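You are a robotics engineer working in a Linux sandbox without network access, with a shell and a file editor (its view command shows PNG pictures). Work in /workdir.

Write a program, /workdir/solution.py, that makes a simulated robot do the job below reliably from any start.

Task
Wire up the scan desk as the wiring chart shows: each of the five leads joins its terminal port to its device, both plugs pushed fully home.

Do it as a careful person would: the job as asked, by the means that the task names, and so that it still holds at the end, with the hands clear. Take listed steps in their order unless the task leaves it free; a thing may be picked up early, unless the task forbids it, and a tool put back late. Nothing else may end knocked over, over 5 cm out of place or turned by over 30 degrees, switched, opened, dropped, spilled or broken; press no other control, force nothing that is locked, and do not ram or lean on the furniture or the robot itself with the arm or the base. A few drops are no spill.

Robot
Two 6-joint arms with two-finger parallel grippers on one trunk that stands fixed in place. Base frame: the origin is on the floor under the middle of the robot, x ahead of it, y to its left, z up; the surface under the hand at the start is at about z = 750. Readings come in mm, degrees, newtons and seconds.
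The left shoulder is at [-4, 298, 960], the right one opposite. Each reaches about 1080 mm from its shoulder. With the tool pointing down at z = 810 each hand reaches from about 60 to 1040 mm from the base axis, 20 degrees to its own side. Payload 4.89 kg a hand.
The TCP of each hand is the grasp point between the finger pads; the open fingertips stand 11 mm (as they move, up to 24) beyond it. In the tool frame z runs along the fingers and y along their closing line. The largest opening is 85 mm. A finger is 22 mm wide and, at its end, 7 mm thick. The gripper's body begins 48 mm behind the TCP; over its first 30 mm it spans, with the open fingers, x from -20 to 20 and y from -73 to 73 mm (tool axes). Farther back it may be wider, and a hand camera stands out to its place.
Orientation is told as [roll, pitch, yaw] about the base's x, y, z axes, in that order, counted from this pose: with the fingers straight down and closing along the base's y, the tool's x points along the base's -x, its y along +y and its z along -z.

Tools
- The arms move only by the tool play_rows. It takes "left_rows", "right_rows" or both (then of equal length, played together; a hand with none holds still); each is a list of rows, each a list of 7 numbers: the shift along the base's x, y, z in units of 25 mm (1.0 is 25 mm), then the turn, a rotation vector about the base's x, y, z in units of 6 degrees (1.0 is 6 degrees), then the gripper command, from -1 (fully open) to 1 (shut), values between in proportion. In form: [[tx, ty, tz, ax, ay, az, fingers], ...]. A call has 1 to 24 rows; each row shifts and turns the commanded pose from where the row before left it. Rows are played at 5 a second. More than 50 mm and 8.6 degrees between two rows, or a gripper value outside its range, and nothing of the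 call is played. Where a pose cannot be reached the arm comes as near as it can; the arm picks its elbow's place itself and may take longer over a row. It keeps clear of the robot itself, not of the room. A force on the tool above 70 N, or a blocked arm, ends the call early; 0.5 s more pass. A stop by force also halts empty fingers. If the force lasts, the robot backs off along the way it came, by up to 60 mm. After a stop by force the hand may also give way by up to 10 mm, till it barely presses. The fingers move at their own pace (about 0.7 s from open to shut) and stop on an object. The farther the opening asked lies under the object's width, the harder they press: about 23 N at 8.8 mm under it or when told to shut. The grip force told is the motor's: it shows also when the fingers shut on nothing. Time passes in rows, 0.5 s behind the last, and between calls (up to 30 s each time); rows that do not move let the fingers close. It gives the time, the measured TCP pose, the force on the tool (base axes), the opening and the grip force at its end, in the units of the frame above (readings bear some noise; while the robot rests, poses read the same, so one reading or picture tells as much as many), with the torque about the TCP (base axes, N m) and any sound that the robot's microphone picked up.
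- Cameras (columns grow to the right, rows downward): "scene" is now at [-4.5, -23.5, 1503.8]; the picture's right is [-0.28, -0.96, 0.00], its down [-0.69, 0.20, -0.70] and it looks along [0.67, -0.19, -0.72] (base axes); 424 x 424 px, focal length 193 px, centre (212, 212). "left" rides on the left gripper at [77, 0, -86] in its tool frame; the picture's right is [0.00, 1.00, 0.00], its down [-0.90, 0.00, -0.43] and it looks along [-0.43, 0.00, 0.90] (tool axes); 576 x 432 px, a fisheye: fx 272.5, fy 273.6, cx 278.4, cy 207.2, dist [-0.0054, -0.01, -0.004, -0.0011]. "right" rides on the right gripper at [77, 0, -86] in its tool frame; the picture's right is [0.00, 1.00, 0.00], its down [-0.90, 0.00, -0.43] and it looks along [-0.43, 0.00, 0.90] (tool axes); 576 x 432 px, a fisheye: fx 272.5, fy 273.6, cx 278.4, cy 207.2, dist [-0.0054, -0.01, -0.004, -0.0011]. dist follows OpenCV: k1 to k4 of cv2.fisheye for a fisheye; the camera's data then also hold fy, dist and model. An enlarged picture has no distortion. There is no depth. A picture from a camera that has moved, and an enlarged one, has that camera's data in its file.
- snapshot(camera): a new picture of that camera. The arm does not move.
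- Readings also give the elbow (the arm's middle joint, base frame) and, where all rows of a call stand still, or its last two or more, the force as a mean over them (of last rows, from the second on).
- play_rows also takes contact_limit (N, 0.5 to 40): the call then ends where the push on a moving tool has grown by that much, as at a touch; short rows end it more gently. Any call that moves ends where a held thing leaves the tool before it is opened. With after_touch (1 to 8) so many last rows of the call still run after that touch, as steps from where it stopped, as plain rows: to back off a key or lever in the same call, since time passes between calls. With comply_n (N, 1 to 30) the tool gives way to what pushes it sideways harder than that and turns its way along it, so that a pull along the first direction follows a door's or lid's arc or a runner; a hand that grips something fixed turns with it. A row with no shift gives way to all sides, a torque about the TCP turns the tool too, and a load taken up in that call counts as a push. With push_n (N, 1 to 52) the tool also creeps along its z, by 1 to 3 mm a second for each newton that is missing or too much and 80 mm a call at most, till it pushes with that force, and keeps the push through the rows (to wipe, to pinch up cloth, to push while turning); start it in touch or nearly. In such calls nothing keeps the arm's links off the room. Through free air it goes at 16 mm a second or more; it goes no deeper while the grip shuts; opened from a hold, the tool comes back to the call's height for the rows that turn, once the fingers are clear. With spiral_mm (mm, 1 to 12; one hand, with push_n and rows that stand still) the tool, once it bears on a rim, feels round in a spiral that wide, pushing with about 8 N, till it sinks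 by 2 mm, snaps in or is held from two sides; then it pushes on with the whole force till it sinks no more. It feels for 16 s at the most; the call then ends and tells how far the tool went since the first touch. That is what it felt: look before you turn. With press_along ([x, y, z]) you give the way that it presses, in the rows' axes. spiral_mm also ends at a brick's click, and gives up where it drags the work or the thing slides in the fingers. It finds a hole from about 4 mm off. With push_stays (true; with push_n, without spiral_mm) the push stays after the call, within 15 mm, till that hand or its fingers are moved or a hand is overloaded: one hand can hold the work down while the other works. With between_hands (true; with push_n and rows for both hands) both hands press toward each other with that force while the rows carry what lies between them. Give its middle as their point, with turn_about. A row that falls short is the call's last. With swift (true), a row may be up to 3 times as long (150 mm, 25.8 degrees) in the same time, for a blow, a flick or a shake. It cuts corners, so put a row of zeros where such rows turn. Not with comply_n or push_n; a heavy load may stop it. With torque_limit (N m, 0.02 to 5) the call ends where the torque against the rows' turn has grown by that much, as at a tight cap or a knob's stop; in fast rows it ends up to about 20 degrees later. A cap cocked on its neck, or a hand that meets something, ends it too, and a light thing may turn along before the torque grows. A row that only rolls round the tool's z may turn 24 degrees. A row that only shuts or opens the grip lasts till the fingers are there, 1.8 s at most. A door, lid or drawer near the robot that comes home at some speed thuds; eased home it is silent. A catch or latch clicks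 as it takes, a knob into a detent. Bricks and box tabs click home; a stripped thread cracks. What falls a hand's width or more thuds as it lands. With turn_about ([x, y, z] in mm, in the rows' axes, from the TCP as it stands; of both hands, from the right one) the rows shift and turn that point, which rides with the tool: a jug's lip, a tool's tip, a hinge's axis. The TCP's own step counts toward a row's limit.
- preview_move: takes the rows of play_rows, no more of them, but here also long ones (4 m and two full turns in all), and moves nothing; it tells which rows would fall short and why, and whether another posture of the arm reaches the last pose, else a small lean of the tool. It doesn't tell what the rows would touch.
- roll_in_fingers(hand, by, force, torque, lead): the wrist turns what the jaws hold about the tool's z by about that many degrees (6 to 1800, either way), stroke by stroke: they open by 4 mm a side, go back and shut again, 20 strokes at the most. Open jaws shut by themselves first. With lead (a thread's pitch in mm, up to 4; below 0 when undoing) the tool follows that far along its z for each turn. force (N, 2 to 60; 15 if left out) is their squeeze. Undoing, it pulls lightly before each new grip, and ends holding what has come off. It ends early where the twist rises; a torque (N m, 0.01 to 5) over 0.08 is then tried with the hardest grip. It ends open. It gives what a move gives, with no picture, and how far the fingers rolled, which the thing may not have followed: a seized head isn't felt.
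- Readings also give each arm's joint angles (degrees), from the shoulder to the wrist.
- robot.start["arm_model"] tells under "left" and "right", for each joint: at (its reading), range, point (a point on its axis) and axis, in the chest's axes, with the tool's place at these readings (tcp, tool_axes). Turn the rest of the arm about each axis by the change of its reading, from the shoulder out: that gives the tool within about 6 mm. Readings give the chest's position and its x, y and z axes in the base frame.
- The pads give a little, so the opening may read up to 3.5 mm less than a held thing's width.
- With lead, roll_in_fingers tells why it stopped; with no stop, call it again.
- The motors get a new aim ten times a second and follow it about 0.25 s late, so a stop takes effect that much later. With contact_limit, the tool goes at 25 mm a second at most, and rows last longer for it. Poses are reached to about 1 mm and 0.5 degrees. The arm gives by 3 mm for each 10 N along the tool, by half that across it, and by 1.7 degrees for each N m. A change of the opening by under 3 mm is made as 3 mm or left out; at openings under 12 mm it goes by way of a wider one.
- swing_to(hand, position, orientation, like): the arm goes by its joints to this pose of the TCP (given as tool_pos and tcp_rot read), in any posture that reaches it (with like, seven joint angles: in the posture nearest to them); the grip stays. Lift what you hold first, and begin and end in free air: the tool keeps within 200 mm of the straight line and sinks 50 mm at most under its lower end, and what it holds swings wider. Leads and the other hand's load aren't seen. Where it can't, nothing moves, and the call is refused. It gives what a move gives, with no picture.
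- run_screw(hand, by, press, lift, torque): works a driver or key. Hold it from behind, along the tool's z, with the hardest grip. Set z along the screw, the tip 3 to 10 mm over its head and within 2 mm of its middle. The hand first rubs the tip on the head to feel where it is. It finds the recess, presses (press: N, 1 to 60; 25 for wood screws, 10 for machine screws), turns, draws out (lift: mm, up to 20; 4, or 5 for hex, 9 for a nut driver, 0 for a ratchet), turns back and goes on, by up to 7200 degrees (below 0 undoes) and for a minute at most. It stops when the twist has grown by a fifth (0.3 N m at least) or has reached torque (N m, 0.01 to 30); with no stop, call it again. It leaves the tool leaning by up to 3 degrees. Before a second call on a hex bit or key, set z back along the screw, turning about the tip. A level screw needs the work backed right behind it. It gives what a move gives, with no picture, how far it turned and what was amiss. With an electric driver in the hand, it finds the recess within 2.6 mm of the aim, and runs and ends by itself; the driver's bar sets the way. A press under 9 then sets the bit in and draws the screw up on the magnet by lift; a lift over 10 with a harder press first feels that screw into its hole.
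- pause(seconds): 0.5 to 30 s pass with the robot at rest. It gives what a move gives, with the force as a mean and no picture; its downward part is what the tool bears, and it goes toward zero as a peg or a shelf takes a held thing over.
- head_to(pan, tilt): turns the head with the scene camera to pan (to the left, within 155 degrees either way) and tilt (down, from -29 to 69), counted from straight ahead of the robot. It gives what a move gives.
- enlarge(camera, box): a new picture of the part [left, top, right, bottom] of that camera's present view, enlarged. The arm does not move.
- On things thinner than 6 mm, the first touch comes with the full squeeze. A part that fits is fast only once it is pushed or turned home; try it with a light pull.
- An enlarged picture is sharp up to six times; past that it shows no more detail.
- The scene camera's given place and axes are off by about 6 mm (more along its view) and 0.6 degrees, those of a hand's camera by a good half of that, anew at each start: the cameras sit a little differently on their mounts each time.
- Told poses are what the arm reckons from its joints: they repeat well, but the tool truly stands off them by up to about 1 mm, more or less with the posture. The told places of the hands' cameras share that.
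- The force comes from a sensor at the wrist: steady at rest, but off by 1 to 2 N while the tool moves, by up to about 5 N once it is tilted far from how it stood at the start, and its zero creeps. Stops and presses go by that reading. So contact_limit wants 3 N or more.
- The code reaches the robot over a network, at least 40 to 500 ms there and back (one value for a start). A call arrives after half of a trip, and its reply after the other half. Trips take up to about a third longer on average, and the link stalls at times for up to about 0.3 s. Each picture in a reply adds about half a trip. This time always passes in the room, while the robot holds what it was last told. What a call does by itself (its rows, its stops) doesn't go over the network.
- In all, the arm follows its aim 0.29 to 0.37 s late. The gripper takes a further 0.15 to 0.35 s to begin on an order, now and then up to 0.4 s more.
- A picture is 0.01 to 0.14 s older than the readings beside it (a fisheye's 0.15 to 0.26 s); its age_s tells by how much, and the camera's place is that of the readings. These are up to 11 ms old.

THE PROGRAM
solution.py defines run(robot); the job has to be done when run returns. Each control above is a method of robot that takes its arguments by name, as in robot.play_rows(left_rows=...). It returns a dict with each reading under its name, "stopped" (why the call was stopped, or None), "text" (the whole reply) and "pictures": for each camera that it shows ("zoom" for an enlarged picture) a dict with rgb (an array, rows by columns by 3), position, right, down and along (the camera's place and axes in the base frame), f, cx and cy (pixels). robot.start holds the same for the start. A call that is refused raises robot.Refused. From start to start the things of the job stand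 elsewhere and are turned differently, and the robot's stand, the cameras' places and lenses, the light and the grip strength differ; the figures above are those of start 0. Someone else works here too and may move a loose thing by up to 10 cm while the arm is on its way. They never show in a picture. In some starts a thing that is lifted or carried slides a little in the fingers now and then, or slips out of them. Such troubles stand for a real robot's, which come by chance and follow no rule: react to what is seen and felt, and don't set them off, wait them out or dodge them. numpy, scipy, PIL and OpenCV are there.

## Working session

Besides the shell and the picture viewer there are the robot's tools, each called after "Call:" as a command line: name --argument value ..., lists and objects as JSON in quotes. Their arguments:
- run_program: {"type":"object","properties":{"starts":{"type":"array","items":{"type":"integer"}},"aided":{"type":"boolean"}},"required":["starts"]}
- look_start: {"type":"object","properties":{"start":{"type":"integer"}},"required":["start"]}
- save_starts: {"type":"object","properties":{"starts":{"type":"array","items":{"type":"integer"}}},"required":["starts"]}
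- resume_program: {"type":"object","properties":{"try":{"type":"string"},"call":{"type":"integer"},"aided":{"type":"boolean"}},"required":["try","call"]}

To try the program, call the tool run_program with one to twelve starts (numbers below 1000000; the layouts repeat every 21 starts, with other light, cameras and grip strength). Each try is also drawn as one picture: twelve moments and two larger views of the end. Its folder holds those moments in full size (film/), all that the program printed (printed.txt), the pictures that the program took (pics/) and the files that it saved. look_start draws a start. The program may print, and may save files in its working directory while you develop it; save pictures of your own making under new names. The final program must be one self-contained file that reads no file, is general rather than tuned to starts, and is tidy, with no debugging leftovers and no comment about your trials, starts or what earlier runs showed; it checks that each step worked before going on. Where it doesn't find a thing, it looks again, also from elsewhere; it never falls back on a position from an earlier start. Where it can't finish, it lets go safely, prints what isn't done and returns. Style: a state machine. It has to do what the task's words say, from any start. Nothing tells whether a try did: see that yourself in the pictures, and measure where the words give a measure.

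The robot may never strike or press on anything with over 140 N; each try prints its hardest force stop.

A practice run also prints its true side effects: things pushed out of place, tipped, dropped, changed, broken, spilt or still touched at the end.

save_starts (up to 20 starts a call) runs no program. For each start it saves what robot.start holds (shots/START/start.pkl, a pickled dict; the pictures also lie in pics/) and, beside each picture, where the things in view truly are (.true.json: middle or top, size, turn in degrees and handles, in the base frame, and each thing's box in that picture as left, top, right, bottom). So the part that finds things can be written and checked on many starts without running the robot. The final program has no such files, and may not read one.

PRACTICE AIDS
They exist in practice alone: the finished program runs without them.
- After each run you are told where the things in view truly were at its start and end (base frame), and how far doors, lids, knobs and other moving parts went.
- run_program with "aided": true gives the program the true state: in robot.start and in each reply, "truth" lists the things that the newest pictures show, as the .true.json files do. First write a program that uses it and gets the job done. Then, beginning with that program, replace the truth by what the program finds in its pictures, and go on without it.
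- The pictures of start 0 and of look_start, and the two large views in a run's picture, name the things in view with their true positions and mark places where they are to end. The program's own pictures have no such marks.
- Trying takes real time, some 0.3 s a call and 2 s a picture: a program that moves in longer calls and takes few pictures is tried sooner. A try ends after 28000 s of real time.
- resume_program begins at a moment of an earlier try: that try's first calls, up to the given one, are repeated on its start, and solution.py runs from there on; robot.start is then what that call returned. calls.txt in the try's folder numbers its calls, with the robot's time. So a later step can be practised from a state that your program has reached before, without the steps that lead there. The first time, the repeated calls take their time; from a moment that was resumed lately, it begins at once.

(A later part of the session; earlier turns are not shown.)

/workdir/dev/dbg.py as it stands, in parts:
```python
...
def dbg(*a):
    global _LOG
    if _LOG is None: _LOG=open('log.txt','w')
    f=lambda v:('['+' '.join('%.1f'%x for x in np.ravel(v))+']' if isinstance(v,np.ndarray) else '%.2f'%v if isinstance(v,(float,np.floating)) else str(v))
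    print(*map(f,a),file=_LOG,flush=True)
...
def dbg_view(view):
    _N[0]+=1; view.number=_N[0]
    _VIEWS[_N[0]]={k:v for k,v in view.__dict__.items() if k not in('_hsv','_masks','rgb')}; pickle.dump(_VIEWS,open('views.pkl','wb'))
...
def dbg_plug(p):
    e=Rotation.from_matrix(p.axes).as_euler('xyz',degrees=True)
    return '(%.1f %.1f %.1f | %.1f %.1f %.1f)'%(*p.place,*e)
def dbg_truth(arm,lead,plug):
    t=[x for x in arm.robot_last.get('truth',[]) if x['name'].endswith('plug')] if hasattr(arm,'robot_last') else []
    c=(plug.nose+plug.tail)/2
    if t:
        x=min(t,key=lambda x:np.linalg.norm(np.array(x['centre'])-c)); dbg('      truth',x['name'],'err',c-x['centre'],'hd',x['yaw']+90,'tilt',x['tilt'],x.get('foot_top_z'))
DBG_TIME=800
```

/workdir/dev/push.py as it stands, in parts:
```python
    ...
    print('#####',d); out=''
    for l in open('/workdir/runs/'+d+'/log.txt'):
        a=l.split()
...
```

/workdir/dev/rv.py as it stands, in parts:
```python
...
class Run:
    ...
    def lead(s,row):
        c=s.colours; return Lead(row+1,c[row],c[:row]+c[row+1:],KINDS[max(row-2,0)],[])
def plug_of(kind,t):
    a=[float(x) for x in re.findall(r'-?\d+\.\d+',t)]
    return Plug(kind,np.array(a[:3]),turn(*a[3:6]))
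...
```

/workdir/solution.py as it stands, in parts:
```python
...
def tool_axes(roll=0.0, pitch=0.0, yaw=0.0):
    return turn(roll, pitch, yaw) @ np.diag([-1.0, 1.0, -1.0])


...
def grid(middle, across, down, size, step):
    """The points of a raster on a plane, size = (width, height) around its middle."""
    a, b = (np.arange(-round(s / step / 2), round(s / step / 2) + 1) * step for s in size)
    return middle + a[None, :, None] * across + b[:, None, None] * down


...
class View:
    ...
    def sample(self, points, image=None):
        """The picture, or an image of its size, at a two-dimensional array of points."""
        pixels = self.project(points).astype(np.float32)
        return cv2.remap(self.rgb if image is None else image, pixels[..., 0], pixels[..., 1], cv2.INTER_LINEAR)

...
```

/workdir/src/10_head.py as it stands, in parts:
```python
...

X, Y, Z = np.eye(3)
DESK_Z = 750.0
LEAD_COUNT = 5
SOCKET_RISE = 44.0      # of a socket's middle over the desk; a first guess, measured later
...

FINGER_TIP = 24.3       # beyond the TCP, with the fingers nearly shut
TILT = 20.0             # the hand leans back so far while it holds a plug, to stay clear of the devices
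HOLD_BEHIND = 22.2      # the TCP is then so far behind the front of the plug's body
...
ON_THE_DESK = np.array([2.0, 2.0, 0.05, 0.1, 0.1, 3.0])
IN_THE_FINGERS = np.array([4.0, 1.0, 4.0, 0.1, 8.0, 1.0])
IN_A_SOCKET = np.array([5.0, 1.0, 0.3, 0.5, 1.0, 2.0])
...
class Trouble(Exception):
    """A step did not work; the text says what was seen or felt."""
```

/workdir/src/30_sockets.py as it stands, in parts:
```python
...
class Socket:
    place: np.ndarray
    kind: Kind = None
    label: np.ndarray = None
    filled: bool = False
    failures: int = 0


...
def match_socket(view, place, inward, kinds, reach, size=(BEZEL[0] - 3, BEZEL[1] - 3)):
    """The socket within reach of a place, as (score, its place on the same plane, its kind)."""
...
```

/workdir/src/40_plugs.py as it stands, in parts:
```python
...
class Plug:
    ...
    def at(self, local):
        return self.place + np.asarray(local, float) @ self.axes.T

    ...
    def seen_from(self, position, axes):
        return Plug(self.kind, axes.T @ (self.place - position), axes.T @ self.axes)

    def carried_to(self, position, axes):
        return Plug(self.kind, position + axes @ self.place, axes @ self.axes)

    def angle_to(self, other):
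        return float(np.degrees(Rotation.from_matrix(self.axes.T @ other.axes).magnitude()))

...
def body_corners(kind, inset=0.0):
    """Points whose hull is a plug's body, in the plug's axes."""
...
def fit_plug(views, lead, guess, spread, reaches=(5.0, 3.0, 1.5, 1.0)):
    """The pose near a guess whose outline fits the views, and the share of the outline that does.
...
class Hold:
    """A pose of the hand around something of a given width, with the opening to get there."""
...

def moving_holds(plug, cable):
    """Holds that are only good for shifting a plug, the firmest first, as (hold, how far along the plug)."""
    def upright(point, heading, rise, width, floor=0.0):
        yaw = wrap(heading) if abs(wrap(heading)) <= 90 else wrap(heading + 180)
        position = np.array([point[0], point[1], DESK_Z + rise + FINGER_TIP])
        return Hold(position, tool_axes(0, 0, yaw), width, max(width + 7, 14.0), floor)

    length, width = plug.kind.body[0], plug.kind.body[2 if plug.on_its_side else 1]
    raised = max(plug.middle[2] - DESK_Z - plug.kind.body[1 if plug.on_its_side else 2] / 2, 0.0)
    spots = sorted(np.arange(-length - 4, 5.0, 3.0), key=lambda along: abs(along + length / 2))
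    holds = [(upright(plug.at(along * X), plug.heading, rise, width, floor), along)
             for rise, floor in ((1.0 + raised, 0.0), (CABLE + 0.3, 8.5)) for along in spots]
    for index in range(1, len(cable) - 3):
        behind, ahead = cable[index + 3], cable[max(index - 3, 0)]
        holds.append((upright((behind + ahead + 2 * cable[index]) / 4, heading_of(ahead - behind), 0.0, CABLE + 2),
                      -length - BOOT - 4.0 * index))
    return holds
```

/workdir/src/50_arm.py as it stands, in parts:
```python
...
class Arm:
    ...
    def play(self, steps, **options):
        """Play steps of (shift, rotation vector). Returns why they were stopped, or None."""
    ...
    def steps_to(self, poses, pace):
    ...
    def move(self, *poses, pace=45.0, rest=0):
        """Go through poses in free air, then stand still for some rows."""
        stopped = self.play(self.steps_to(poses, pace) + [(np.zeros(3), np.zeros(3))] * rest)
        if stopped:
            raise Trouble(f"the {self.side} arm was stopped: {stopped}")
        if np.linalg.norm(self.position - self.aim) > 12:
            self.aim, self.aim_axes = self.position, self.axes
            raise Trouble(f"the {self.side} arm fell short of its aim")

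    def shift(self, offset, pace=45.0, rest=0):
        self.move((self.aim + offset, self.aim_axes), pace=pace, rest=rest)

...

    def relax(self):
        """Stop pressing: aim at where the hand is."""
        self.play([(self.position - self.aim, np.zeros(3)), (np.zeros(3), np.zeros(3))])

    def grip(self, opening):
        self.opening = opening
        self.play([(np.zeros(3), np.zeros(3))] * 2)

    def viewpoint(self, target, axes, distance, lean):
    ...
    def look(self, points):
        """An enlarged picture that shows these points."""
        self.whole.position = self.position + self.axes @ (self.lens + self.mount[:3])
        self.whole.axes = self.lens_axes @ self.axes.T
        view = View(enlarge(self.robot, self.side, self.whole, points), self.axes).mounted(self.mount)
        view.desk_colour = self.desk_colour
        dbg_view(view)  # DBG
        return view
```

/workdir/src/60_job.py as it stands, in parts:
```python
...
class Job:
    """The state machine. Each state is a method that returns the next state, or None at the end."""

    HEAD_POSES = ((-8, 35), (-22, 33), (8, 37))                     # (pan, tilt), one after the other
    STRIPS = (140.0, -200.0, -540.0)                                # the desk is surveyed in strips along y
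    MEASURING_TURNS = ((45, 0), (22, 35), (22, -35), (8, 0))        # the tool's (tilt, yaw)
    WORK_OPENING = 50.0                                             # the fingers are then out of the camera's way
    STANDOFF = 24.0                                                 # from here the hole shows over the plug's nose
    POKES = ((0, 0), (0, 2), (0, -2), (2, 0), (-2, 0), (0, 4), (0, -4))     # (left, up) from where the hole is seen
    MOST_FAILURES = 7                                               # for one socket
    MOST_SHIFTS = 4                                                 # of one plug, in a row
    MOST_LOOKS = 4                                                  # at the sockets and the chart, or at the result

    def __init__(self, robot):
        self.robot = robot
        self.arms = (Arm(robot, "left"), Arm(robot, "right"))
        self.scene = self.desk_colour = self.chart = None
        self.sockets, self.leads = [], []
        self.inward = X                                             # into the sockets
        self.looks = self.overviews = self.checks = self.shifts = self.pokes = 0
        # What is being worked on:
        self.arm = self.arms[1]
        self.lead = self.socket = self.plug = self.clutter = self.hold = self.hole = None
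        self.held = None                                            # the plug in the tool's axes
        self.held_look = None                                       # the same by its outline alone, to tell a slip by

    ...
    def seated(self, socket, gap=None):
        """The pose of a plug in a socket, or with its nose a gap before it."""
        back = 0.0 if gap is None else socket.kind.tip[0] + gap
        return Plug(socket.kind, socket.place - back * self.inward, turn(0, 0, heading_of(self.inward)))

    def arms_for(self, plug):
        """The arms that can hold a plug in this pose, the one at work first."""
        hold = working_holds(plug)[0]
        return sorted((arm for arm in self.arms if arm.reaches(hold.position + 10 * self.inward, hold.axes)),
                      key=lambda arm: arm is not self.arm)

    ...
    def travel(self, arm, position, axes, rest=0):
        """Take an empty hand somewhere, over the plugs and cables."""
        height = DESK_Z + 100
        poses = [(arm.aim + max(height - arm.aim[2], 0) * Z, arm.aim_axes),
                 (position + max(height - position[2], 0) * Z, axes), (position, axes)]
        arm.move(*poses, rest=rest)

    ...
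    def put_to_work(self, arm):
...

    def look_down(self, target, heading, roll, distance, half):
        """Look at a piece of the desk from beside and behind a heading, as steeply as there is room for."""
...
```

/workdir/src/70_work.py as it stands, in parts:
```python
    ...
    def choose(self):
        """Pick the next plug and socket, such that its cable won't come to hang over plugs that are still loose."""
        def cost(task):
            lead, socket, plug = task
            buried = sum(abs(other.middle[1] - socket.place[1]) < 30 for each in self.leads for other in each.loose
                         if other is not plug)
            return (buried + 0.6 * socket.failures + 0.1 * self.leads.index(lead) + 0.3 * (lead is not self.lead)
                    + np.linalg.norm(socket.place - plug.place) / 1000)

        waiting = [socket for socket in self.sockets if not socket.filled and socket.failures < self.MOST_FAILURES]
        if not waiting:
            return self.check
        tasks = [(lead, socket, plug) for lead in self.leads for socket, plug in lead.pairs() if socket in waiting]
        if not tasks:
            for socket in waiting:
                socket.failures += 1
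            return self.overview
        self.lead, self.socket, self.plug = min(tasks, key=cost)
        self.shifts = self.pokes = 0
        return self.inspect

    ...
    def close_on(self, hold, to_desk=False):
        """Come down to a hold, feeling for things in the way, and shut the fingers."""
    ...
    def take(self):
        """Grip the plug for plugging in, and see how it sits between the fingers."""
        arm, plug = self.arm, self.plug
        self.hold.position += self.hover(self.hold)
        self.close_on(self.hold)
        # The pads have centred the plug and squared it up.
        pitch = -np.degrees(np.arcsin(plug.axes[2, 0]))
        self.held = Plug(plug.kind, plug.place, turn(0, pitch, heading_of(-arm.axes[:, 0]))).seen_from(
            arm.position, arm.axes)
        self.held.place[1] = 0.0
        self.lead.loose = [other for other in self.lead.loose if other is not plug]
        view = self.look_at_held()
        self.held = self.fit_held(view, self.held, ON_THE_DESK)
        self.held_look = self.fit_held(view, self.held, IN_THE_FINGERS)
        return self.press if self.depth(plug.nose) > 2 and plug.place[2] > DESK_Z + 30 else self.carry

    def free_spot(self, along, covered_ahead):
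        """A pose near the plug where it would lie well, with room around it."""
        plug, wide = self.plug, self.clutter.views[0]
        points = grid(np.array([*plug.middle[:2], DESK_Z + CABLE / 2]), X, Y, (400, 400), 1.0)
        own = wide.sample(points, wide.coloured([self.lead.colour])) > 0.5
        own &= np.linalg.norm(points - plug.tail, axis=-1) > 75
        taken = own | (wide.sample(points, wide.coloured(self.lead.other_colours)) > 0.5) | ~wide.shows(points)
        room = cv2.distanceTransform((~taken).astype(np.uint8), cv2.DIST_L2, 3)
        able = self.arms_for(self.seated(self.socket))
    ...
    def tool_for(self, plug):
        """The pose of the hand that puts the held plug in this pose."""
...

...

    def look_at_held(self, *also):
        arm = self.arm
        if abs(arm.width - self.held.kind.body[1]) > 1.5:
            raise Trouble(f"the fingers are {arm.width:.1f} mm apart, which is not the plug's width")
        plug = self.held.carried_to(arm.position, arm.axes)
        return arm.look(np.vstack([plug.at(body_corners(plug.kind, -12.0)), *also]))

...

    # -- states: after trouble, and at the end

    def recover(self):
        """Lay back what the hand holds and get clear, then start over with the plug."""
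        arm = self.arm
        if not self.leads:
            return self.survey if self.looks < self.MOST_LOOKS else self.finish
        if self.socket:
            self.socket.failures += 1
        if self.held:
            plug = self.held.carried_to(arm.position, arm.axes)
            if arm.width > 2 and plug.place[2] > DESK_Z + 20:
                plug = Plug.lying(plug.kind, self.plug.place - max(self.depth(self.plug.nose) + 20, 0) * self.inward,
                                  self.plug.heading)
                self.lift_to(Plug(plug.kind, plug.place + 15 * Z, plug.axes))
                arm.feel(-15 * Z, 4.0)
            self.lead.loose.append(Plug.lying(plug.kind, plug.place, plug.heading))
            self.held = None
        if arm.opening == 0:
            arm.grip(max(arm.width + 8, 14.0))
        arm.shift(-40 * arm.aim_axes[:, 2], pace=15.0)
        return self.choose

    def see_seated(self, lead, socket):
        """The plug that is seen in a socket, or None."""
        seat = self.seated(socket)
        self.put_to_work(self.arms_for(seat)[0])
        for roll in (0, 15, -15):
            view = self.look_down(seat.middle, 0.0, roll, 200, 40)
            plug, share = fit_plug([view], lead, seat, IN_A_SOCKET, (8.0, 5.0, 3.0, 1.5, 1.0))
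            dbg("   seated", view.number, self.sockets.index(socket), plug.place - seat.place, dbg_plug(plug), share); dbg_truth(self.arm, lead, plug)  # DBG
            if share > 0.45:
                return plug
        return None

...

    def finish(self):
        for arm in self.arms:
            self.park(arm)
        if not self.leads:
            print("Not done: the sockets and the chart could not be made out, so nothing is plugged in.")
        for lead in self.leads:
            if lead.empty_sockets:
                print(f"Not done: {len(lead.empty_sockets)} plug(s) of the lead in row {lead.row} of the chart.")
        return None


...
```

```bash
cd /workdir && python - <<'E'
import re
def sub(f,a,b):
    s=open(f).read(); assert s.count(a)==1,(f,a[:50],s.count(a)); open(f,'w').write(s.replace(a,b))
sub('src/10_head.py','IN_THE_FINGERS = np.array([4.0, 1.0, 4.0, 0.1, 8.0, 1.0])','IN_THE_FINGERS = np.array([0.02, 0.02, 4.0, 0.02, 6.0, 0.02])')
sub('src/10_head.py','X, Y, Z = np.eye(3)\n','X, Y, Z = np.eye(3)\nSTILL = np.zeros(3)\n')
sub('src/10_head.py','FINGER_TIP = 24.3 ','STIFFNESS = 3.3         # of an arm, N to a millimetre\nFINGER_TIP = 24.3 ')
sub('src/10_head.py','TILT = 20.0 ','FINGER_CORNER = np.array([-11.0, 0.0, FINGER_TIP])      # the fingertips\' corner on the side away from the camera\nTILT = 20.0 ')

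sub('src/50_arm.py','''        stopped = self.play(self.steps_to(poses, pace) + [(np.zeros(3), np.zeros(3))] * rest)
        if stopped:
            raise Trouble(f"the {self.side} arm was stopped: {stopped}")
        if np.linalg.norm(self.position - self.aim) > 12:
            self.aim, self.aim_axes = self.position, self.axes
            raise Trouble(f"the {self.side} arm fell short of its aim")
''','''        stopped = self.play(self.steps_to(poses, pace) + [(STILL, STILL)] * rest)
        missing = np.linalg.norm(self.position - self.aim)
        self.aim, self.aim_axes = self.position, self.axes
        if stopped:
            raise Trouble(f"the {self.side} arm was stopped: {stopped}")
        if missing > 15:
            raise Trouble(f"the {self.side} arm fell {missing:.0f} mm short of its aim")
''')
sub('src/50_arm.py','''    def relax(self):
        """Stop pressing: aim at where the hand is."""
        self.play([(self.position - self.aim, np.zeros(3)), (np.zeros(3), np.zeros(3))])

    def grip(self, opening):
        self.opening = opening
        self.play([(np.zeros(3), np.zeros(3))] * 2)
''','''    def grip(self, opening):
        self.opening = opening
        self.play([(STILL, STILL)] * 2)
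''')
sub('src/50_arm.py','''        dbg_view(view)  # DBG
        return view
''','''        dbg_view(view)  # DBG
        return view

    def finger_middle(self, view):
        """Where a view shows the middle between the shut fingers, along the tool's y: their backs mirror each other."""
        points = grid(self.position + self.axes @ [11.0, 0.0, 12.0], *self.axes.T[1:], (self.width + 18, 16), 0.1)
        grey = cv2.GaussianBlur(np.log(view.sample(points).mean(axis=2) + 10), (0, 0), 1.5)
        edges = np.sqrt(np.abs(np.gradient(grey.mean(axis=0)))).astype(np.float32)
        scores = cv2.matchTemplate(np.pad(edges, 50, mode="edge"), edges[::-1].copy(), cv2.TM_CCOEFF_NORMED).ravel()
        dbg("   middle", (np.argmax(scores) - 50) * 0.05, scores.max())  # DBG
        return (np.argmax(scores) - 50) * 0.05 if scores.max() > 0.6 else 0.0
''')
sub('src/40_plugs.py','''def moving_holds(''','''def pushing_hold(plug):
    """The hold on a plug's boot from which the fingertips bear on the back of its body."""
    axes = tool_axes(0, -TILT, plug.heading)
    return Hold(plug.at([-plug.kind.body[0] - 2.5, 0.0, -1.5]) - axes @ FINGER_CORNER, axes, 7.0, 20.0)


def moving_holds(''')
sub('src/60_job.py','''    POKES = ((0, 0), (0, 2), (0, -2), (2, 0), (-2, 0), (0, 4), (0, -4))     # (left, up) from where the hole is seen
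''','''    POKES = ((0, 0), (0, 2), (0, -2), (1.6, 0), (-1.6, 0))          # (left, up) from where the hole is seen
''')

f='src/70_work.py'
s=open(f).read()
a=s.index('        self.held.place[1] = 0.0\n'); b=s.index('    def free_spot')
s=s[:a]+'''        self.held_look, self.pokes = self.held, 0
        self.lead.loose = [other for other in self.lead.loose if other is not plug]
        self.held_look = self.see_held(least_slip=1.8)[1]
        return self.carry

'''+s[b:]
s=s.replace("        self.shifts = self.pokes = 0\n        return self.inspect","        self.shifts = 0\n        return self.inspect")
a=s.index('    def look_at_held'); b=s.index('    # -- states: after trouble')
s=s[:a]+'''    def see_held(self, least_slip, also=()):
        """Look at the held plug and allow for a slip. Returns the view, and the pose that its outline gives."""
        arm, before = self.arm, self.held_look
        if abs(arm.width - before.kind.body[1]) > 1.5:
            raise Trouble(f"the fingers are {arm.width:.1f} mm apart, which is not the plug's width")
        plug = before.carried_to(arm.position, arm.axes)
        view = arm.look(np.vstack([plug.at(body_corners(plug.kind, -12.0)), *also]))
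        self.held.place[1] = before.place[1] = arm.finger_middle(view)
        plug, share = fit_plug([view], self.lead, before.carried_to(arm.position, arm.axes), IN_THE_FINGERS)
        now = plug.seen_from(arm.position, arm.axes) if share > 0.35 else before
        dbg("   held", view.number, "prior", dbg_plug(self.held.carried_to(arm.position, arm.axes)), "fit", dbg_plug(plug), share, "slip", np.linalg.norm(now.middle - before.middle), now.angle_to(before)); dbg_truth(arm, self.lead, self.held.carried_to(arm.position, arm.axes))  # DBG
        if np.linalg.norm(now.middle - before.middle) > least_slip or now.angle_to(before) > 4.0 * least_slip:
            self.held = self.held.seen_from(before.place, before.axes).carried_to(now.place, now.axes)
            self.held_look = now
        return view, now

    def aim(self):
        """See the plug and the hole in one picture, and bring the plug's nose right before the hole."""
        arm, socket = self.arm, self.socket
        view, _ = self.see_held(least_slip=1.0, also=[socket.place + 10 * Z])
        score, hole, _ = match_socket(view, socket.place, self.inward, [socket.kind], 2.5,
                                      np.array(socket.kind.hole) + 4)
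        dbg("   hole", score, hole - socket.place)  # DBG
        goal, (left, up) = self.seated(socket, 2.5), self.POKES[self.pokes]
        if score > 0.92 and np.linalg.norm(hole - socket.place) < 2.0:
            goal.place += hole - socket.place
        goal.place += left * goal.axes[:, 1] + up * Z
        position, axes = self.tool_for(goal)
        arm.move((position - 3 * self.inward, axes), pace=6.0, rest=1)
        arm.move((position, axes), rest=1)
        dbg("   off", self.held.carried_to(arm.position, arm.axes).nose - goal.nose, "poke", self.pokes)  # DBG
        return self.press

    def push(self, in_hole):
        """Push toward the sockets in small steps, giving way sideways, until it gets hard; then ease off.

        The plate around a hole stops a plug dead, while in the hole it goes on against growing resistance.
        Returns whether it is in the hole, and whether it snapped home.
        """
        arm, zero = self.arm, self.arm.force
        arm.heard, step, met = "", 4.5 * self.inward, np.inf
        for _ in range(18):
            arm.play([(step / 2, STILL)] * 2)
            load = arm.force - zero
            force, depth = -load @ self.inward, self.depth(arm.position + arm.axes @ FINGER_CORNER)
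            met = min(met, depth) if force > 3.5 else met
            in_hole, snapped = in_hole or depth > met + 1.5, "snap" in arm.heard
            dbg("   push", self.depth(self.held.carried_to(arm.position, arm.axes).nose) if self.held else depth, force)  # DBG
            if depth > -1.5 or force > (27 if in_hole and not snapped else 13):
                break
            sideways = load + force * self.inward
            step = 1.5 * self.inward + (sideways - np.clip(sideways, -2, 2)) / (3 * STIFFNESS)
        dbg("   pressed nose", self.held.carried_to(arm.position, arm.axes).nose - self.socket.place if self.held else depth, in_hole, snapped)  # DBG
        arm.move((arm.aim - max(force - 3, 0) / STIFFNESS * self.inward, arm.aim_axes))
        return in_hole or snapped, snapped

    def let_go(self):
        self.held = None
        self.arm.grip(max(self.arm.width + 9, 16.0))
        self.arm.shift(-45 * self.arm.aim_axes[:, 2], pace=15.0)

    def press(self):
        """Push the plug into its socket. If it meets the plate instead, draw back and aim again."""
        arm = self.arm
        in_hole, snapped = self.push(in_hole=False)
        if in_hole:
            self.socket.filled = True
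            self.let_go()
            return self.choose if snapped else self.check_socket
        depth = self.depth(self.held.carried_to(arm.position, arm.axes).nose)
        arm.shift(-(depth + self.STANDOFF) * self.inward, pace=5.0, rest=2)
        self.pokes += 1
        if abs(depth - 0.5) > 3.0:
            raise Trouble("the plug has slid along the fingers")
        if self.pokes == len(self.POKES):
            raise Trouble("the plug doesn't go into the hole")
        return self.aim

    def check_socket(self):
        """See whether the socket's plug is there, and fully home."""
        socket, seat = self.socket, self.seated(self.socket)
        self.put_to_work(self.arms_for(seat)[0])
        for roll in (0, 15, -15):
            view = self.look_down(seat.middle, 0.0, roll, 200, 40)
            self.plug, share = fit_plug([view], self.lead, seat, IN_A_SOCKET, (8.0, 5.0, 3.0, 1.5, 1.0))
            dbg("   seated", view.number, self.sockets.index(socket), self.plug.place - seat.place, dbg_plug(self.plug), share); dbg_truth(self.arm, self.lead, self.plug)  # DBG
            if share > 0.45:
                socket.filled = True
                socket.home = self.depth(self.plug.place) > (-2.5 if socket.pushed else -1.3)
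                return self.choose if socket.home else self.push_home
        socket.filled = socket.pushed = False
        socket.failures += 1
        return self.overview

    def push_home(self):
        """Push a plug that sticks out of its socket from behind, where the fingers can't slip on it."""
        hold = pushing_hold(self.plug)
        self.socket.failures += self.socket.pushed
        self.socket.pushed = True
        self.travel(self.arm, hold.position + 45 * Z, hold.axes)
        self.close_on(hold)
        self.push(in_hole=True)
        self.let_go()
        return self.check_socket if self.socket.failures < self.MOST_FAILURES else self.choose

'''+s[b:]
a=s.index('    def see_seated'); b=s.index('    def finish')
s=s[:a]+s[b:]
s=s.replace('''        waiting = [socket for socket in self.sockets if not socket.filled and socket.failures < self.MOST_FAILURES]
        if not waiting:
            return self.check
''','''        undone = [socket for socket in self.sockets if not socket.home and socket.failures < self.MOST_FAILURES]
        waiting = [socket for socket in undone if not socket.filled]
        if not undone:
            return self.finish
        if not waiting:
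            self.socket = min(undone, key=lambda socket: np.linalg.norm(socket.place - self.arm.position))
            self.lead = next(lead for lead in self.leads if self.socket in lead.sockets)
            return self.check_socket
''')
s=s.replace('''        self.shifts = 0
        return self.inspect''','''        self.shifts = 0
        for socket in self.sockets:
            socket.home = False     # work on a lead may tug at any other
        return self.inspect''')
s=s.replace('''            self.held = None
        if arm.opening == 0:
            arm.grip(max(arm.width + 8, 14.0))
        arm.shift(-40 * arm.aim_axes[:, 2], pace=15.0)
        return self.choose''','''        if arm.opening == 0:
            self.let_go()
        else:
            arm.shift(-45 * arm.aim_axes[:, 2], pace=15.0)
        return self.choose''')
s=s.replace('''            if lead.empty_sockets:
                print(f"Not done: {len(lead.empty_sockets)} plug(s) of the lead in row {lead.row} of the chart.")
''','''            count = sum(not socket.home for socket in lead.sockets)
            if count:
                print(f"Not done: {count} plug(s) of the lead in row {lead.row} of the chart are not seen to be home.")
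''')
open(f,'w').write(s)
sub('src/30_sockets.py','    filled: bool = False\n','''    filled: bool = False        # a plug is in it
    pushed: bool = False        # that plug has had a push from behind
    home: bool = False          # and has been seen to be fully home
''')
sub('src/60_job.py','self.looks = self.overviews = self.checks = self.shifts','self.looks = self.overviews = self.shifts')
sub('src/60_job.py','# at the sockets and the chart, or at the result','# at the sockets and the chart')
E
sed -i 's/DBG_TIME=800/DBG_TIME=1000/' dev/dbg.py
cat > dev/sum.py <<'E'
import sys,re,glob
# sum.py run : one line per attempt
ds=[d.split('/')[-1] for a in sys.argv[1:] for d in sorted(glob.glob('/workdir/runs/'+a+('*' if '_' not in a else '')))]
for d in ds:
    print('#####',d); t=0; out=''; st=''
    for l in open('/workdir/runs/'+d+'/log.txt'):
        l=l.rstrip()
        if l.startswith('== '): st=l.split()[1]
        if l.startswith('    .'):
            t=float(l.split()[1])
            if 'pop' in l: out+=' POP'
            if 'thud' in l: out+=' THUD'
            if 'left the tool' in l: out+=' LOST'
        elif l.startswith('== inspect'): out+='\n%4d s%s'%(t,l.split()[2]) if not out.endswith('>') else ''
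        elif l.startswith('   wide'): out+=' v'+l.split()[1]
        elif l.startswith('   fit'):
            a=re.findall(r'-?\d+\.\d+',l); out+=' (%.0f %.0f %.0f r%.0f p%.0f h%.0f %s)'%(*map(float,a[:6]),a[6])
        elif l.startswith('   holds'): out+=' shift@'+l.split('take ')[1].split('.')[0]+('H' if l.endswith('8.50') else '')+'>'
        elif l.startswith('   held'):
            m=re.search(r'\) (\S+) slip (\S+) (\S+)',l); out+=' %s(%.1f,%.0f%s)'%(st[0],float(m[2]),float(m[3]),'?' if float(m[1])<=0.35 else '')
        elif l.startswith('   pressed'):
            a=l.replace('[',' ').replace(']',' ').split()
            out+=(' OK' if a[-1]=='True' else ' NOSNAP' if a[-2]=='True' else ' x')+'['+' '.join(a[2:-2])+']'
        elif l.startswith('!!'): out+=' !!'+l[3:45]
        elif l.startswith('== overview') and t>70: out+='\n%4d %s'%(t,l.split()[1])
        elif l.startswith('== push_home'): out+=' PUSH'
        elif l.startswith('   seated'): out+=' c%s:%s/%s'%(l.split()[2],l.split()[3][1:],l.split()[-1][1:])
    print(out,'END %d'%t)
E
python dev/build.py dev && python -c "import solution" && python -m pyflakes solution.py 2>/dev/null | head
```

```text
(no output)
```

Call:
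run_program --starts '[0,1,2,3,4,5,6,7,8,9,10,11]' --aided true

```text
start 0: the program ran to its end; ended at 612 s after 413 calls; force stops 0; side effects: none; picture: runs/015_start0/film.png
truly, at the start (base frame, mm): green lead middle [646.0, -17.0, 752.0]; green plug middle [785.0, 14.0, 755.0], turned -91.0 degrees; green plug middle [784.0, -52.0, 755.0], turned -91.0 degrees; blue lead middle [724.0, -22.0, 756.0]; blue plug middle [869.0, -18.0, 755.0], turned -102.0 degrees; blue plug middle [856.0, -83.0, 755.0], turned -102.0 degrees; red lead middle [721.0, -179.0, 752.0]; red plug middle [860.0, -212.0, 755.0], turned -117.0 degrees; red plug middle [830.0, -271.0, 755.0], turned -117.0 degrees; yellow lead middle [704.0, -471.0, 752.0]; yellow plug middle [786.0, -364.0, 756.0], turned -60.0 degrees; yellow plug middle [845.0, -412.0, 756.0], turned -52.0 degrees; purple lead middle [699.0, -504.0, 754.0]; purple plug middle [844.0, -505.0, 756.0], turned -105.0 degrees; purple plug middle [828.0, -574.0, 755.0], turned -103.0 degrees
truly, at the end (base frame, mm): green lead middle [778.0, -29.0, 770.0]; green plug middle [901.0, 124.0, 793.0], turned -90.0 degrees; green plug middle [900.0, -186.0, 793.0], turned -90.0 degrees; blue lead middle [760.0, -83.0, 771.0]; blue plug middle [900.0, -21.0, 793.0], turned -90.0 degrees; blue plug middle [900.0, -140.0, 793.0], turned -90.0 degrees; red lead middle [764.0, -317.0, 769.0]; red plug middle [900.0, -230.0, 793.0], turned -90.0 degrees; yellow lead middle [777.0, -431.0, 769.0]; yellow plug middle [902.0, -275.0, 793.0], turned -90.0 degrees; yellow plug middle [902.0, -518.0, 793.0], turned -90.0 degrees; purple lead middle [779.0, -476.0, 770.0]; purple plug middle [903.0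, -320.0, 793.0], turned -90.0 degrees; purple plug middle [903.0, -642.0, 793.0], turned -90.0 degrees

start 1: the program ran to its end; ended at 523 s after 369 calls; force stops 0; side effects: none; picture: runs/015_start1/film.png
truly, at the start (base frame, mm): green lead middle [662.0, 104.0, 752.0]; green plug middle [804.0, 98.0, 755.0], turned -106.0 degrees; green plug middle [786.0, 34.0, 755.0], turned -106.0 degrees; blue lead middle [675.0, -154.0, 752.0]; blue plug middle [799.0, -82.0, 755.0], turned -72.0 degrees; red lead middle [690.0, -293.0, 752.0]; red plug middle [806.0, -227.0, 755.0], turned -76.0 degrees; red plug middle [842.0, -290.0, 755.0], turned -79.0 degrees; yellow lead middle [724.0, -439.0, 752.0]; yellow plug middle [868.0, -445.0, 756.0], turned -106.0 degrees; yellow plug middle [850.0, -509.0, 756.0], turned -106.0 degrees; purple lead middle [683.0, -609.0, 752.0]; purple plug middle [828.0, -612.0, 755.0], turned -104.0 degrees; purple plug middle [811.0, -676.0, 755.0], turned -105.0 degrees
truly, at the end (base frame, mm): green lead middle [777.0, -79.0, 771.0]; green plug middle [900.0, 75.0, 793.0], turned -89.0 degrees; green plug middle [900.0, -235.0, 793.0], turned -90.0 degrees; blue lead middle [764.0, -141.0, 767.0]; blue plug middle [901.0, -70.0, 793.0], turned -90.0 degrees; blue plug middle [900.0, -190.0, 793.0], turned -90.0 degrees; red lead middle [765.0, -378.0, 769.0]; red plug middle [901.0, -280.0, 793.0], turned -90.0 degrees; red plug middle [901.0, -460.0, 793.0], turned -90.0 degrees; yellow lead middle [769.0, -450.0, 767.0]; yellow plug middle [902.0, -325.0, 793.0], turned -90.0 degrees; yellow plug middle [902.0, -567.0, 793.0], turned -90.0 degrees; purple lead middle [779.0, -533.0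, 771.0]; purple plug middle [903.0, -370.0, 793.0], turned -90.0 degrees; purple plug middle [903.0, -692.0, 793.0], turned -90.0 degrees

start 2: the program ran to its end; ended at 957 s after 685 calls; force stops 1, the hardest at 238 N; side effects: none; picture: runs/015_start2/film.png
truly, at the start (base frame, mm): green lead middle [626.0, 85.0, 752.0]; green plug middle [768.0, 75.0, 755.0], turned -108.0 degrees; green plug middle [748.0, 12.0, 755.0], turned -108.0 degrees; blue lead middle [670.0, -68.0, 752.0]; blue plug middle [812.0, -83.0, 755.0], turned -109.0 degrees; blue plug middle [790.0, -145.0, 755.0], turned -109.0 degrees; red lead middle [692.0, -357.0, 753.0]; red plug middle [845.0, -325.0, 755.0], turned -91.0 degrees; red plug middle [813.0, -385.0, 756.0], turned -83.0 degrees; yellow lead middle [713.0, -413.0, 753.0]; yellow plug middle [848.0, -444.0, 756.0], turned -111.0 degrees; yellow plug middle [831.0, -503.0, 756.0], turned -112.0 degrees; purple lead middle [632.0, -623.0, 752.0]; purple plug middle [766.0, -570.0, 755.0], turned -81.0 degrees; purple plug middle [776.0, -634.0, 755.0], turned -81.0 degrees
truly, at the end (base frame, mm): green lead middle [778.0, -81.0, 770.0]; green plug middle [900.0, 75.0, 793.0], turned -90.0 degrees; green plug middle [900.0, -235.0, 791.0], turned -90.0 degrees; blue lead middle [765.0, -121.0, 766.0]; blue plug middle [900.0, -70.0, 793.0], turned -90.0 degrees; blue plug middle [901.0, -190.0, 793.0], turned -90.0 degrees; red lead middle [796.0, -350.0, 776.0]; red plug middle [900.0, -460.0, 794.0], turned -91.0 degrees; red plug middle [901.0, -280.0, 793.0], turned -90.0 degrees; yellow lead middle [770.0, -432.0, 766.0]; yellow plug middle [902.0, -324.0, 793.0],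 turned -93.0 degrees; yellow plug middle [902.0, -567.0, 793.0], turned -90.0 degrees; purple lead middle [780.0, -533.0, 768.0]; purple plug middle [903.0, -370.0, 793.0], turned -90.0 degrees; purple plug middle [903.0, -692.0, 793.0], turned -90.0 degrees
shift_plug: the plug can't be laid free
shift_plug: the plug can't be laid free
shift_plug: the plug can't be laid free

start 3: the program ran to its end; ended at 566 s after 387 calls; force stops 0; side effects: none; picture: runs/015_start3/film.png
truly, at the start (base frame, mm): green lead middle [702.0, 61.0, 752.0]; green plug middle [844.0, 72.0, 755.0], turned -99.0 degrees; green plug middle [833.0, 7.0, 755.0], turned -99.0 degrees; blue lead middle [663.0, -123.0, 754.0]; blue plug middle [819.0, -59.0, 755.0], turned -82.0 degrees; blue plug middle [775.0, -137.0, 755.0], turned -70.0 degrees; red lead middle [699.0, -219.0, 754.0]; red plug middle [832.0, -165.0, 755.0], turned -74.0 degrees; red plug middle [839.0, -228.0, 755.0], turned -83.0 degrees; yellow lead middle [693.0, -329.0, 752.0]; yellow plug middle [836.0, -305.0, 756.0], turned -94.0 degrees; yellow plug middle [831.0, -371.0, 756.0], turned -95.0 degrees; purple lead middle [642.0, -538.0, 752.0]; purple plug middle [787.0, -544.0, 755.0], turned -106.0 degrees; purple plug middle [769.0, -607.0, 755.0], turned -106.0 degrees
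truly, at the end (base frame, mm): green lead middle [779.0, -27.0, 769.0]; green plug middle [901.0, 124.0, 793.0], turned -90.0 degrees; green plug middle [900.0, -185.0, 793.0], turned -90.0 degrees; blue lead middle [766.0, -100.0, 765.0]; blue plug middle [900.0, -20.0, 793.0], turned -90.0 degrees; blue plug middle [900.0, -141.0, 792.0], turned -89.0 degrees; red lead middle [764.0, -327.0, 769.0]; red plug middle [900.0, -230.0, 793.0], turned -90.0 degrees; red plug middle [900.0, -410.0, 793.0], turned -90.0 degrees; yellow lead middle [769.0, -392.0, 767.0]; yellow plug middle [902.0, -275.0, 793.0], turned -90.0 degrees; yellow plug middle [902.0, -517.0, 793.0], turned -90.0 degrees; purple lead middle [779.0, -484.0, 770.0]; purple plug middle [903.0, -320.0, 793.0], turned -90.0 degrees; purple plug middle [903.0, -642.0, 793.0], turned -90.0 degrees

start 4: the program ran to its end; ended at 556 s after 368 calls; force stops 0; side effects: none; picture: runs/015_start4/film.png
truly, at the start (base frame, mm): green lead middle [649.0, 134.0, 752.0]; green plug middle [785.0, 92.0, 755.0], turned -121.0 degrees; green plug middle [751.0, 35.0, 755.0], turned -121.0 degrees; blue lead middle [727.0, -87.0, 752.0]; blue plug middle [865.0, -48.0, 755.0], turned -88.0 degrees; blue plug middle [867.0, -114.0, 755.0], turned -88.0 degrees; red lead middle [677.0, -316.0, 752.0]; red plug middle [818.0, -294.0, 755.0], turned -68.0 degrees; yellow lead middle [617.0, -408.0, 753.0]; yellow plug middle [758.0, -360.0, 757.0], turned -82.0 degrees; yellow plug middle [757.0, -434.0, 757.0], turned -82.0 degrees; purple lead middle [696.0, -501.0, 752.0]; purple plug middle [839.0, -524.0, 755.0], turned -113.0 degrees; purple plug middle [814.0, -584.0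, 755.0], turned -114.0 degrees
truly, at the end (base frame, mm): green lead middle [777.0, -78.0, 771.0]; green plug middle [901.0, 75.0, 793.0], turned -90.0 degrees; green plug middle [901.0, -235.0, 793.0], turned -90.0 degrees; blue lead middle [764.0, -121.0, 767.0]; blue plug middle [901.0, -70.0, 793.0], turned -90.0 degrees; blue plug middle [900.0, -190.0, 793.0], turned -90.0 degrees; red lead middle [765.0, -379.0, 769.0]; red plug middle [900.0, -460.0, 793.0], turned -90.0 degrees; yellow lead middle [769.0, -439.0, 767.0]; yellow plug middle [903.0, -325.0, 793.0], turned -90.0 degrees; yellow plug middle [903.0, -567.0, 793.0], turned -90.0 degrees; purple lead middle [780.0, -535.0, 769.0]; purple plug middle [903.0, -370.0, 793.0], turned -90.0 degrees; purple plug middle [903.0, -692.0, 793.0], turned -90.0 degrees

start 5: the program ran to its end; ended at 686 s after 410 calls; force stops 0; side effects: none; picture: runs/015_start5/film.png
truly, at the start (base frame, mm): green lead middle [600.0, -34.0, 749.0]; green plug middle [741.0, -27.0, 755.0], turned -101.0 degrees; green plug middle [729.0, -92.0, 755.0], turned -101.0 degrees; blue lead middle [704.0, -98.0, 754.0]; blue plug middle [850.0, -62.0, 755.0], turned -112.0 degrees; blue plug middle [825.0, -123.0, 755.0], turned -112.0 degrees; red lead middle [671.0, -254.0, 752.0]; red plug middle [820.0, -237.0, 755.0], turned -95.0 degrees; red plug middle [797.0, -302.0, 755.0], turned -95.0 degrees; yellow lead middle [722.0, -389.0, 752.0]; yellow plug middle [865.0, -366.0, 756.0], turned -91.0 degrees; yellow plug middle [858.0, -432.0, 756.0], turned -96.0 degrees; purple lead middle [600.0, -508.0, 749.0]; purple plug middle [740.0, -472.0, 755.0], turned -88.0 degrees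; purple plug middle [742.0, -536.0, 755.0], turned -88.0 degrees
truly, at the end (base frame, mm): green lead middle [778.0, -78.0, 771.0]; green plug middle [901.0, 74.0, 793.0], turned -90.0 degrees; green plug middle [900.0, -235.0, 793.0], turned -90.0 degrees; blue lead middle [766.0, -153.0, 768.0]; blue plug middle [900.0, -70.0, 793.0], turned -90.0 degrees; blue plug middle [900.0, -190.0, 793.0], turned -90.0 degrees; red lead middle [764.0, -364.0, 769.0]; red plug middle [900.0, -280.0, 793.0], turned -90.0 degrees; yellow lead middle [778.0, -477.0, 766.0]; yellow plug middle [902.0, -326.0, 793.0], turned -90.0 degrees; yellow plug middle [902.0, -567.0, 793.0], turned -90.0 degrees; purple lead middle [779.0, -525.0, 770.0]; purple plug middle [903.0, -370.0, 793.0], turned -90.0 degrees; purple plug middle [903.0, -692.0, 793.0], turned -90.0 degrees

start 6: the program ran to its end; ended at 468 s after 356 calls; force stops 0; side effects: none; picture: runs/015_start6/film.png
truly, at the start (base frame, mm): green lead middle [688.0, -11.0, 754.0]; green plug middle [815.0, 82.0, 755.0], turned -71.0 degrees; green plug middle [813.0, 7.0, 755.0], turned -61.0 degrees; blue lead middle [692.0, -122.0, 753.0]; red lead middle [695.0, -249.0, 752.0]; red plug middle [828.0, -301.0, 755.0], turned -125.0 degrees; red plug middle [790.0, -356.0, 755.0], turned -125.0 degrees; yellow lead middle [703.0, -393.0, 752.0]; yellow plug middle [844.0, -424.0, 756.0], turned -116.0 degrees; yellow plug middle [815.0, -484.0, 756.0], turned -116.0 degrees; purple lead middle [703.0, -576.0, 752.0]; purple plug middle [848.0, -573.0, 755.0], turned -102.0 degrees; purple plug middle [834.0, -637.0, 755.0], turned -102.0 degrees
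truly, at the end (base frame, mm): green lead middle [778.0, -79.0, 771.0]; green plug middle [900.0, 75.0, 793.0], turned -90.0 degrees; green plug middle [901.0, -235.0, 793.0], turned -90.0 degrees; blue lead middle [764.0, -138.0, 767.0]; blue plug middle [900.0, -70.0, 793.0], turned -90.0 degrees; blue plug middle [900.0, -190.0, 793.0], turned -90.0 degrees; red lead middle [765.0, -363.0, 768.0]; red plug middle [900.0, -280.0, 793.0], turned -90.0 degrees; red plug middle [900.0, -460.0, 793.0], turned -90.0 degrees; yellow lead middle [769.0, -438.0, 768.0]; yellow plug middle [903.0, -325.0, 793.0], turned -90.0 degrees; yellow plug middle [903.0, -567.0, 793.0], turned -90.0 degrees; purple lead middle [780.0, -536.0, 769.0]; purple plug middle [903.0, -370.0, 793.0], turned -90.0 degrees; purple plug middle [903.0, -692.0, 793.0], turned -90.0 degrees

start 7: the program ran to its end; ended at 503 s after 368 calls; force stops 0; side effects: none; picture: runs/015_start7/film.png
truly, at the start (base frame, mm): green lead middle [706.0, -64.0, 752.0]; green plug middle [804.0, 39.0, 755.0], turned -57.0 degrees; green plug middle [840.0, -16.0, 755.0], turned -57.0 degrees; blue lead middle [655.0, -224.0, 752.0]; blue plug middle [763.0, -131.0, 755.0], turned -63.0 degrees; blue plug middle [793.0, -190.0, 755.0], turned -63.0 degrees; red lead middle [697.0, -306.0, 754.0]; red plug middle [840.0, -295.0, 755.0], turned -99.0 degrees; red plug middle [827.0, -360.0, 755.0], turned -100.0 degrees; yellow lead middle [683.0, -462.0, 754.0]; yellow plug middle [826.0, -421.0, 756.0], turned -83.0 degrees; yellow plug middle [822.0, -495.0, 756.0], turned -89.0 degrees; purple lead middle [700.0, -586.0, 752.0]; purple plug middle [839.0, -624.0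, 755.0], turned -118.0 degrees; purple plug middle [808.0, -682.0, 755.0], turned -118.0 degrees
truly, at the end (base frame, mm): green lead middle [777.0, -78.0, 771.0]; green plug middle [901.0, 74.0, 793.0], turned -90.0 degrees; green plug middle [900.0, -235.0, 793.0], turned -90.0 degrees; blue lead middle [764.0, -136.0, 767.0]; blue plug middle [900.0, -70.0, 793.0], turned -90.0 degrees; blue plug middle [900.0, -190.0, 793.0], turned -90.0 degrees; red lead middle [765.0, -358.0, 768.0]; red plug middle [900.0, -460.0, 793.0], turned -90.0 degrees; yellow lead middle [768.0, -450.0, 768.0]; yellow plug middle [902.0, -326.0, 793.0], turned -90.0 degrees; yellow plug middle [902.0, -567.0, 793.0], turned -90.0 degrees; purple lead middle [779.0, -534.0, 770.0]; purple plug middle [903.0, -370.0, 793.0], turned -90.0 degrees; purple plug middle [903.0, -692.0, 793.0], turned -90.0 degrees

start 8: the program ran to its end; ended at 597 s after 367 calls; force stops 0; side effects: none; picture: runs/015_start8/film.png
truly, at the start (base frame, mm): green lead middle [602.0, -10.0, 750.0]; green plug middle [724.0, 63.0, 755.0], turned -73.0 degrees; green plug middle [744.0, 0.0, 755.0], turned -73.0 degrees; blue lead middle [711.0, -171.0, 752.0]; blue plug middle [848.0, -132.0, 755.0], turned -87.0 degrees; blue plug middle [851.0, -198.0, 755.0], turned -87.0 degrees; red lead middle [690.0, -321.0, 752.0]; red plug middle [828.0, -284.0, 755.0], turned -88.0 degrees; red plug middle [830.0, -350.0, 755.0], turned -88.0 degrees; yellow lead middle [719.0, -477.0, 752.0]; yellow plug middle [855.0, -431.0, 756.0], turned -84.0 degrees; yellow plug middle [862.0, -497.0, 756.0], turned -85.0 degrees; purple lead middle [671.0, -701.0, 752.0];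 purple plug middle [767.0, -592.0, 755.0], turned -55.0 degrees; purple plug middle [805.0, -646.0, 755.0], turned -55.0 degrees
truly, at the end (base frame, mm): green lead middle [777.0, -79.0, 771.0]; green plug middle [901.0, 74.0, 793.0], turned -90.0 degrees; green plug middle [900.0, -235.0, 793.0], turned -90.0 degrees; blue lead middle [764.0, -140.0, 767.0]; blue plug middle [900.0, -70.0, 793.0], turned -90.0 degrees; blue plug middle [900.0, -190.0, 793.0], turned -90.0 degrees; red lead middle [764.0, -366.0, 769.0]; red plug middle [900.0, -281.0, 793.0], turned -90.0 degrees; red plug middle [900.0, -460.0, 793.0], turned -90.0 degrees; yellow lead middle [769.0, -454.0, 766.0]; yellow plug middle [902.0, -326.0, 792.0], turned -90.0 degrees; yellow plug middle [902.0, -568.0, 793.0], turned -90.0 degrees; purple lead middle [779.0, -534.0, 771.0]; purple plug middle [902.0, -370.0, 793.0], turned -90.0 degrees; purple plug middle [903.0, -692.0, 793.0], turned -90.0 degrees

start 9: the program ran to its end; ended at 712 s after 455 calls; force stops 0; side effects: none; picture: runs/015_start9/film.png
truly, at the start (base frame, mm): green lead middle [711.0, 79.0, 752.0]; green plug middle [853.0, 65.0, 755.0], turned -109.0 degrees; green plug middle [831.0, 3.0, 755.0], turned -109.0 degrees; blue lead middle [696.0, -208.0, 752.0]; blue plug middle [795.0, -105.0, 755.0], turned -58.0 degrees; blue plug middle [830.0, -161.0, 755.0], turned -58.0 degrees; red lead middle [689.0, -282.0, 755.0]; red plug middle [829.0, -307.0, 755.0], turned -89.0 degrees; yellow lead middle [695.0, -382.0, 754.0]; yellow plug middle [846.0, -358.0, 756.0], turned -90.0 degrees; yellow plug middle [823.0, -422.0, 757.0], turned -90.0 degrees; purple lead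 middle [718.0, -487.0, 753.0]; purple plug middle [859.0, -463.0, 755.0], turned -93.0 degrees; purple plug middle [857.0, -528.0, 755.0], turned -93.0 degrees
truly, at the end (base frame, mm): green lead middle [778.0, -78.0, 770.0]; green plug middle [901.0, 75.0, 793.0], turned -90.0 degrees; green plug middle [901.0, -235.0, 793.0], turned -90.0 degrees; blue lead middle [764.0, -138.0, 767.0]; blue plug middle [900.0, -70.0, 793.0], turned -90.0 degrees; blue plug middle [900.0, -190.0, 793.0], turned -90.0 degrees; red lead middle [764.0, -365.0, 769.0]; red plug middle [900.0, -460.0, 793.0], turned -90.0 degrees; yellow lead middle [769.0, -445.0, 767.0]; yellow plug middle [903.0, -325.0, 793.0], turned -90.0 degrees; yellow plug middle [902.0, -567.0, 793.0], turned -91.0 degrees; purple lead middle [780.0, -535.0, 769.0]; purple plug middle [903.0, -370.0, 793.0], turned -90.0 degrees; purple plug middle [903.0, -692.0, 793.0], turned -90.0 degrees

start 10: the program ran to its end; ended at 819 s after 497 calls; force stops 0; side effects: none; picture: runs/015_start10/film.png
truly, at the start (base frame, mm): green lead middle [711.0, 89.0, 752.0]; green plug middle [853.0, 76.0, 755.0], turned -108.0 degrees; green plug middle [832.0, 14.0, 755.0], turned -108.0 degrees; blue lead middle [684.0, -29.0, 754.0]; blue plug middle [818.0, -73.0, 755.0], turned -121.0 degrees; blue plug middle [786.0, -130.0, 755.0], turned -127.0 degrees; red lead middle [717.0, -217.0, 753.0]; red plug middle [855.0, -236.0, 755.0], turned -88.0 degrees; yellow lead middle [662.0, -326.0, 754.0]; yellow plug middle [802.0, -303.0, 757.0], turned -96.0 degrees; yellow plug middle [801.0, -373.0, 757.0], turned -95.0 degrees; purple lead middle [712.0, -419.0, 753.0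]; purple plug middle [857.0, -425.0, 755.0], turned -104.0 degrees; purple plug middle [839.0, -488.0, 755.0], turned -107.0 degrees
truly, at the end (base frame, mm): green lead middle [778.0, -28.0, 771.0]; green plug middle [900.0, 125.0, 793.0], turned -90.0 degrees; green plug middle [901.0, -185.0, 793.0], turned -90.0 degrees; blue lead middle [765.0, -67.0, 766.0]; blue plug middle [900.0, -20.0, 792.0], turned -90.0 degrees; blue plug middle [900.0, -140.0, 793.0], turned -90.0 degrees; red lead middle [768.0, -300.0, 769.0]; red plug middle [901.0, -230.0, 793.0], turned -90.0 degrees; red plug middle [900.0, -410.0, 793.0], turned -90.0 degrees; yellow lead middle [785.0, -418.0, 768.0]; yellow plug middle [902.0, -275.0, 793.0], turned -90.0 degrees; yellow plug middle [901.0, -516.0, 793.0], turned -93.0 degrees; purple lead middle [780.0, -472.0, 768.0]; purple plug middle [903.0, -320.0, 793.0], turned -90.0 degrees; purple plug middle [903.0, -642.0, 793.0], turned -90.0 degrees
press: the plug doesn't go into the hole

start 11: the program ran to its end; ended at 755 s after 507 calls; force stops 0; side effects: none; picture: runs/015_start11/film.png
truly, at the start (base frame, mm): green lead middle [691.0, 5.0, 753.0]; green plug middle [819.0, 65.0, 755.0], turned -79.0 degrees; green plug middle [835.0, 2.0, 755.0], turned -81.0 degrees; blue lead middle [695.0, -36.0, 753.0]; blue plug middle [826.0, -93.0, 755.0], turned -128.0 degrees; blue plug middle [786.0, -145.0, 755.0], turned -127.0 degrees; red lead middle [719.0, -221.0, 752.0]; red plug middle [859.0, -164.0, 755.0], turned -101.0 degrees; red plug middle [846.0, -229.0, 755.0], turned -101.0 degrees; yellow lead middle [665.0, -434.0, 752.0]; yellow plug middle [808.0, -414.0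, 756.0], turned -95.0 degrees; yellow plug middle [802.0, -480.0, 756.0], turned -95.0 degrees; purple lead middle [719.0, -704.0, 752.0]; purple plug middle [817.0, -597.0, 755.0], turned -56.0 degrees; purple plug middle [854.0, -652.0, 755.0], turned -56.0 degrees
truly, at the end (base frame, mm): green lead middle [778.0, -79.0, 769.0]; green plug middle [901.0, 74.0, 793.0], turned -90.0 degrees; green plug middle [900.0, -235.0, 794.0], turned -90.0 degrees; blue lead middle [763.0, -132.0, 768.0]; blue plug middle [900.0, -70.0, 793.0], turned -90.0 degrees; blue plug middle [900.0, -190.0, 793.0], turned -90.0 degrees; red lead middle [809.0, -429.0, 780.0]; red plug middle [900.0, -281.0, 793.0], turned -90.0 degrees; yellow lead middle [770.0, -459.0, 767.0]; yellow plug middle [902.0, -325.0, 793.0], turned -90.0 degrees; yellow plug middle [902.0, -567.0, 793.0], turned -90.0 degrees; purple lead middle [781.0, -520.0, 767.0]; purple plug middle [903.0, -370.0, 793.0], turned -90.0 degrees; purple plug middle [902.0, -692.0, 793.0], turned -90.0 degrees
shift_plug: the plug is no longer where it was
shift_plug: the plug is no longer where it was
shift_plug: the plug is no longer where it was
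shift_plug: the plug is no longer where it was
```

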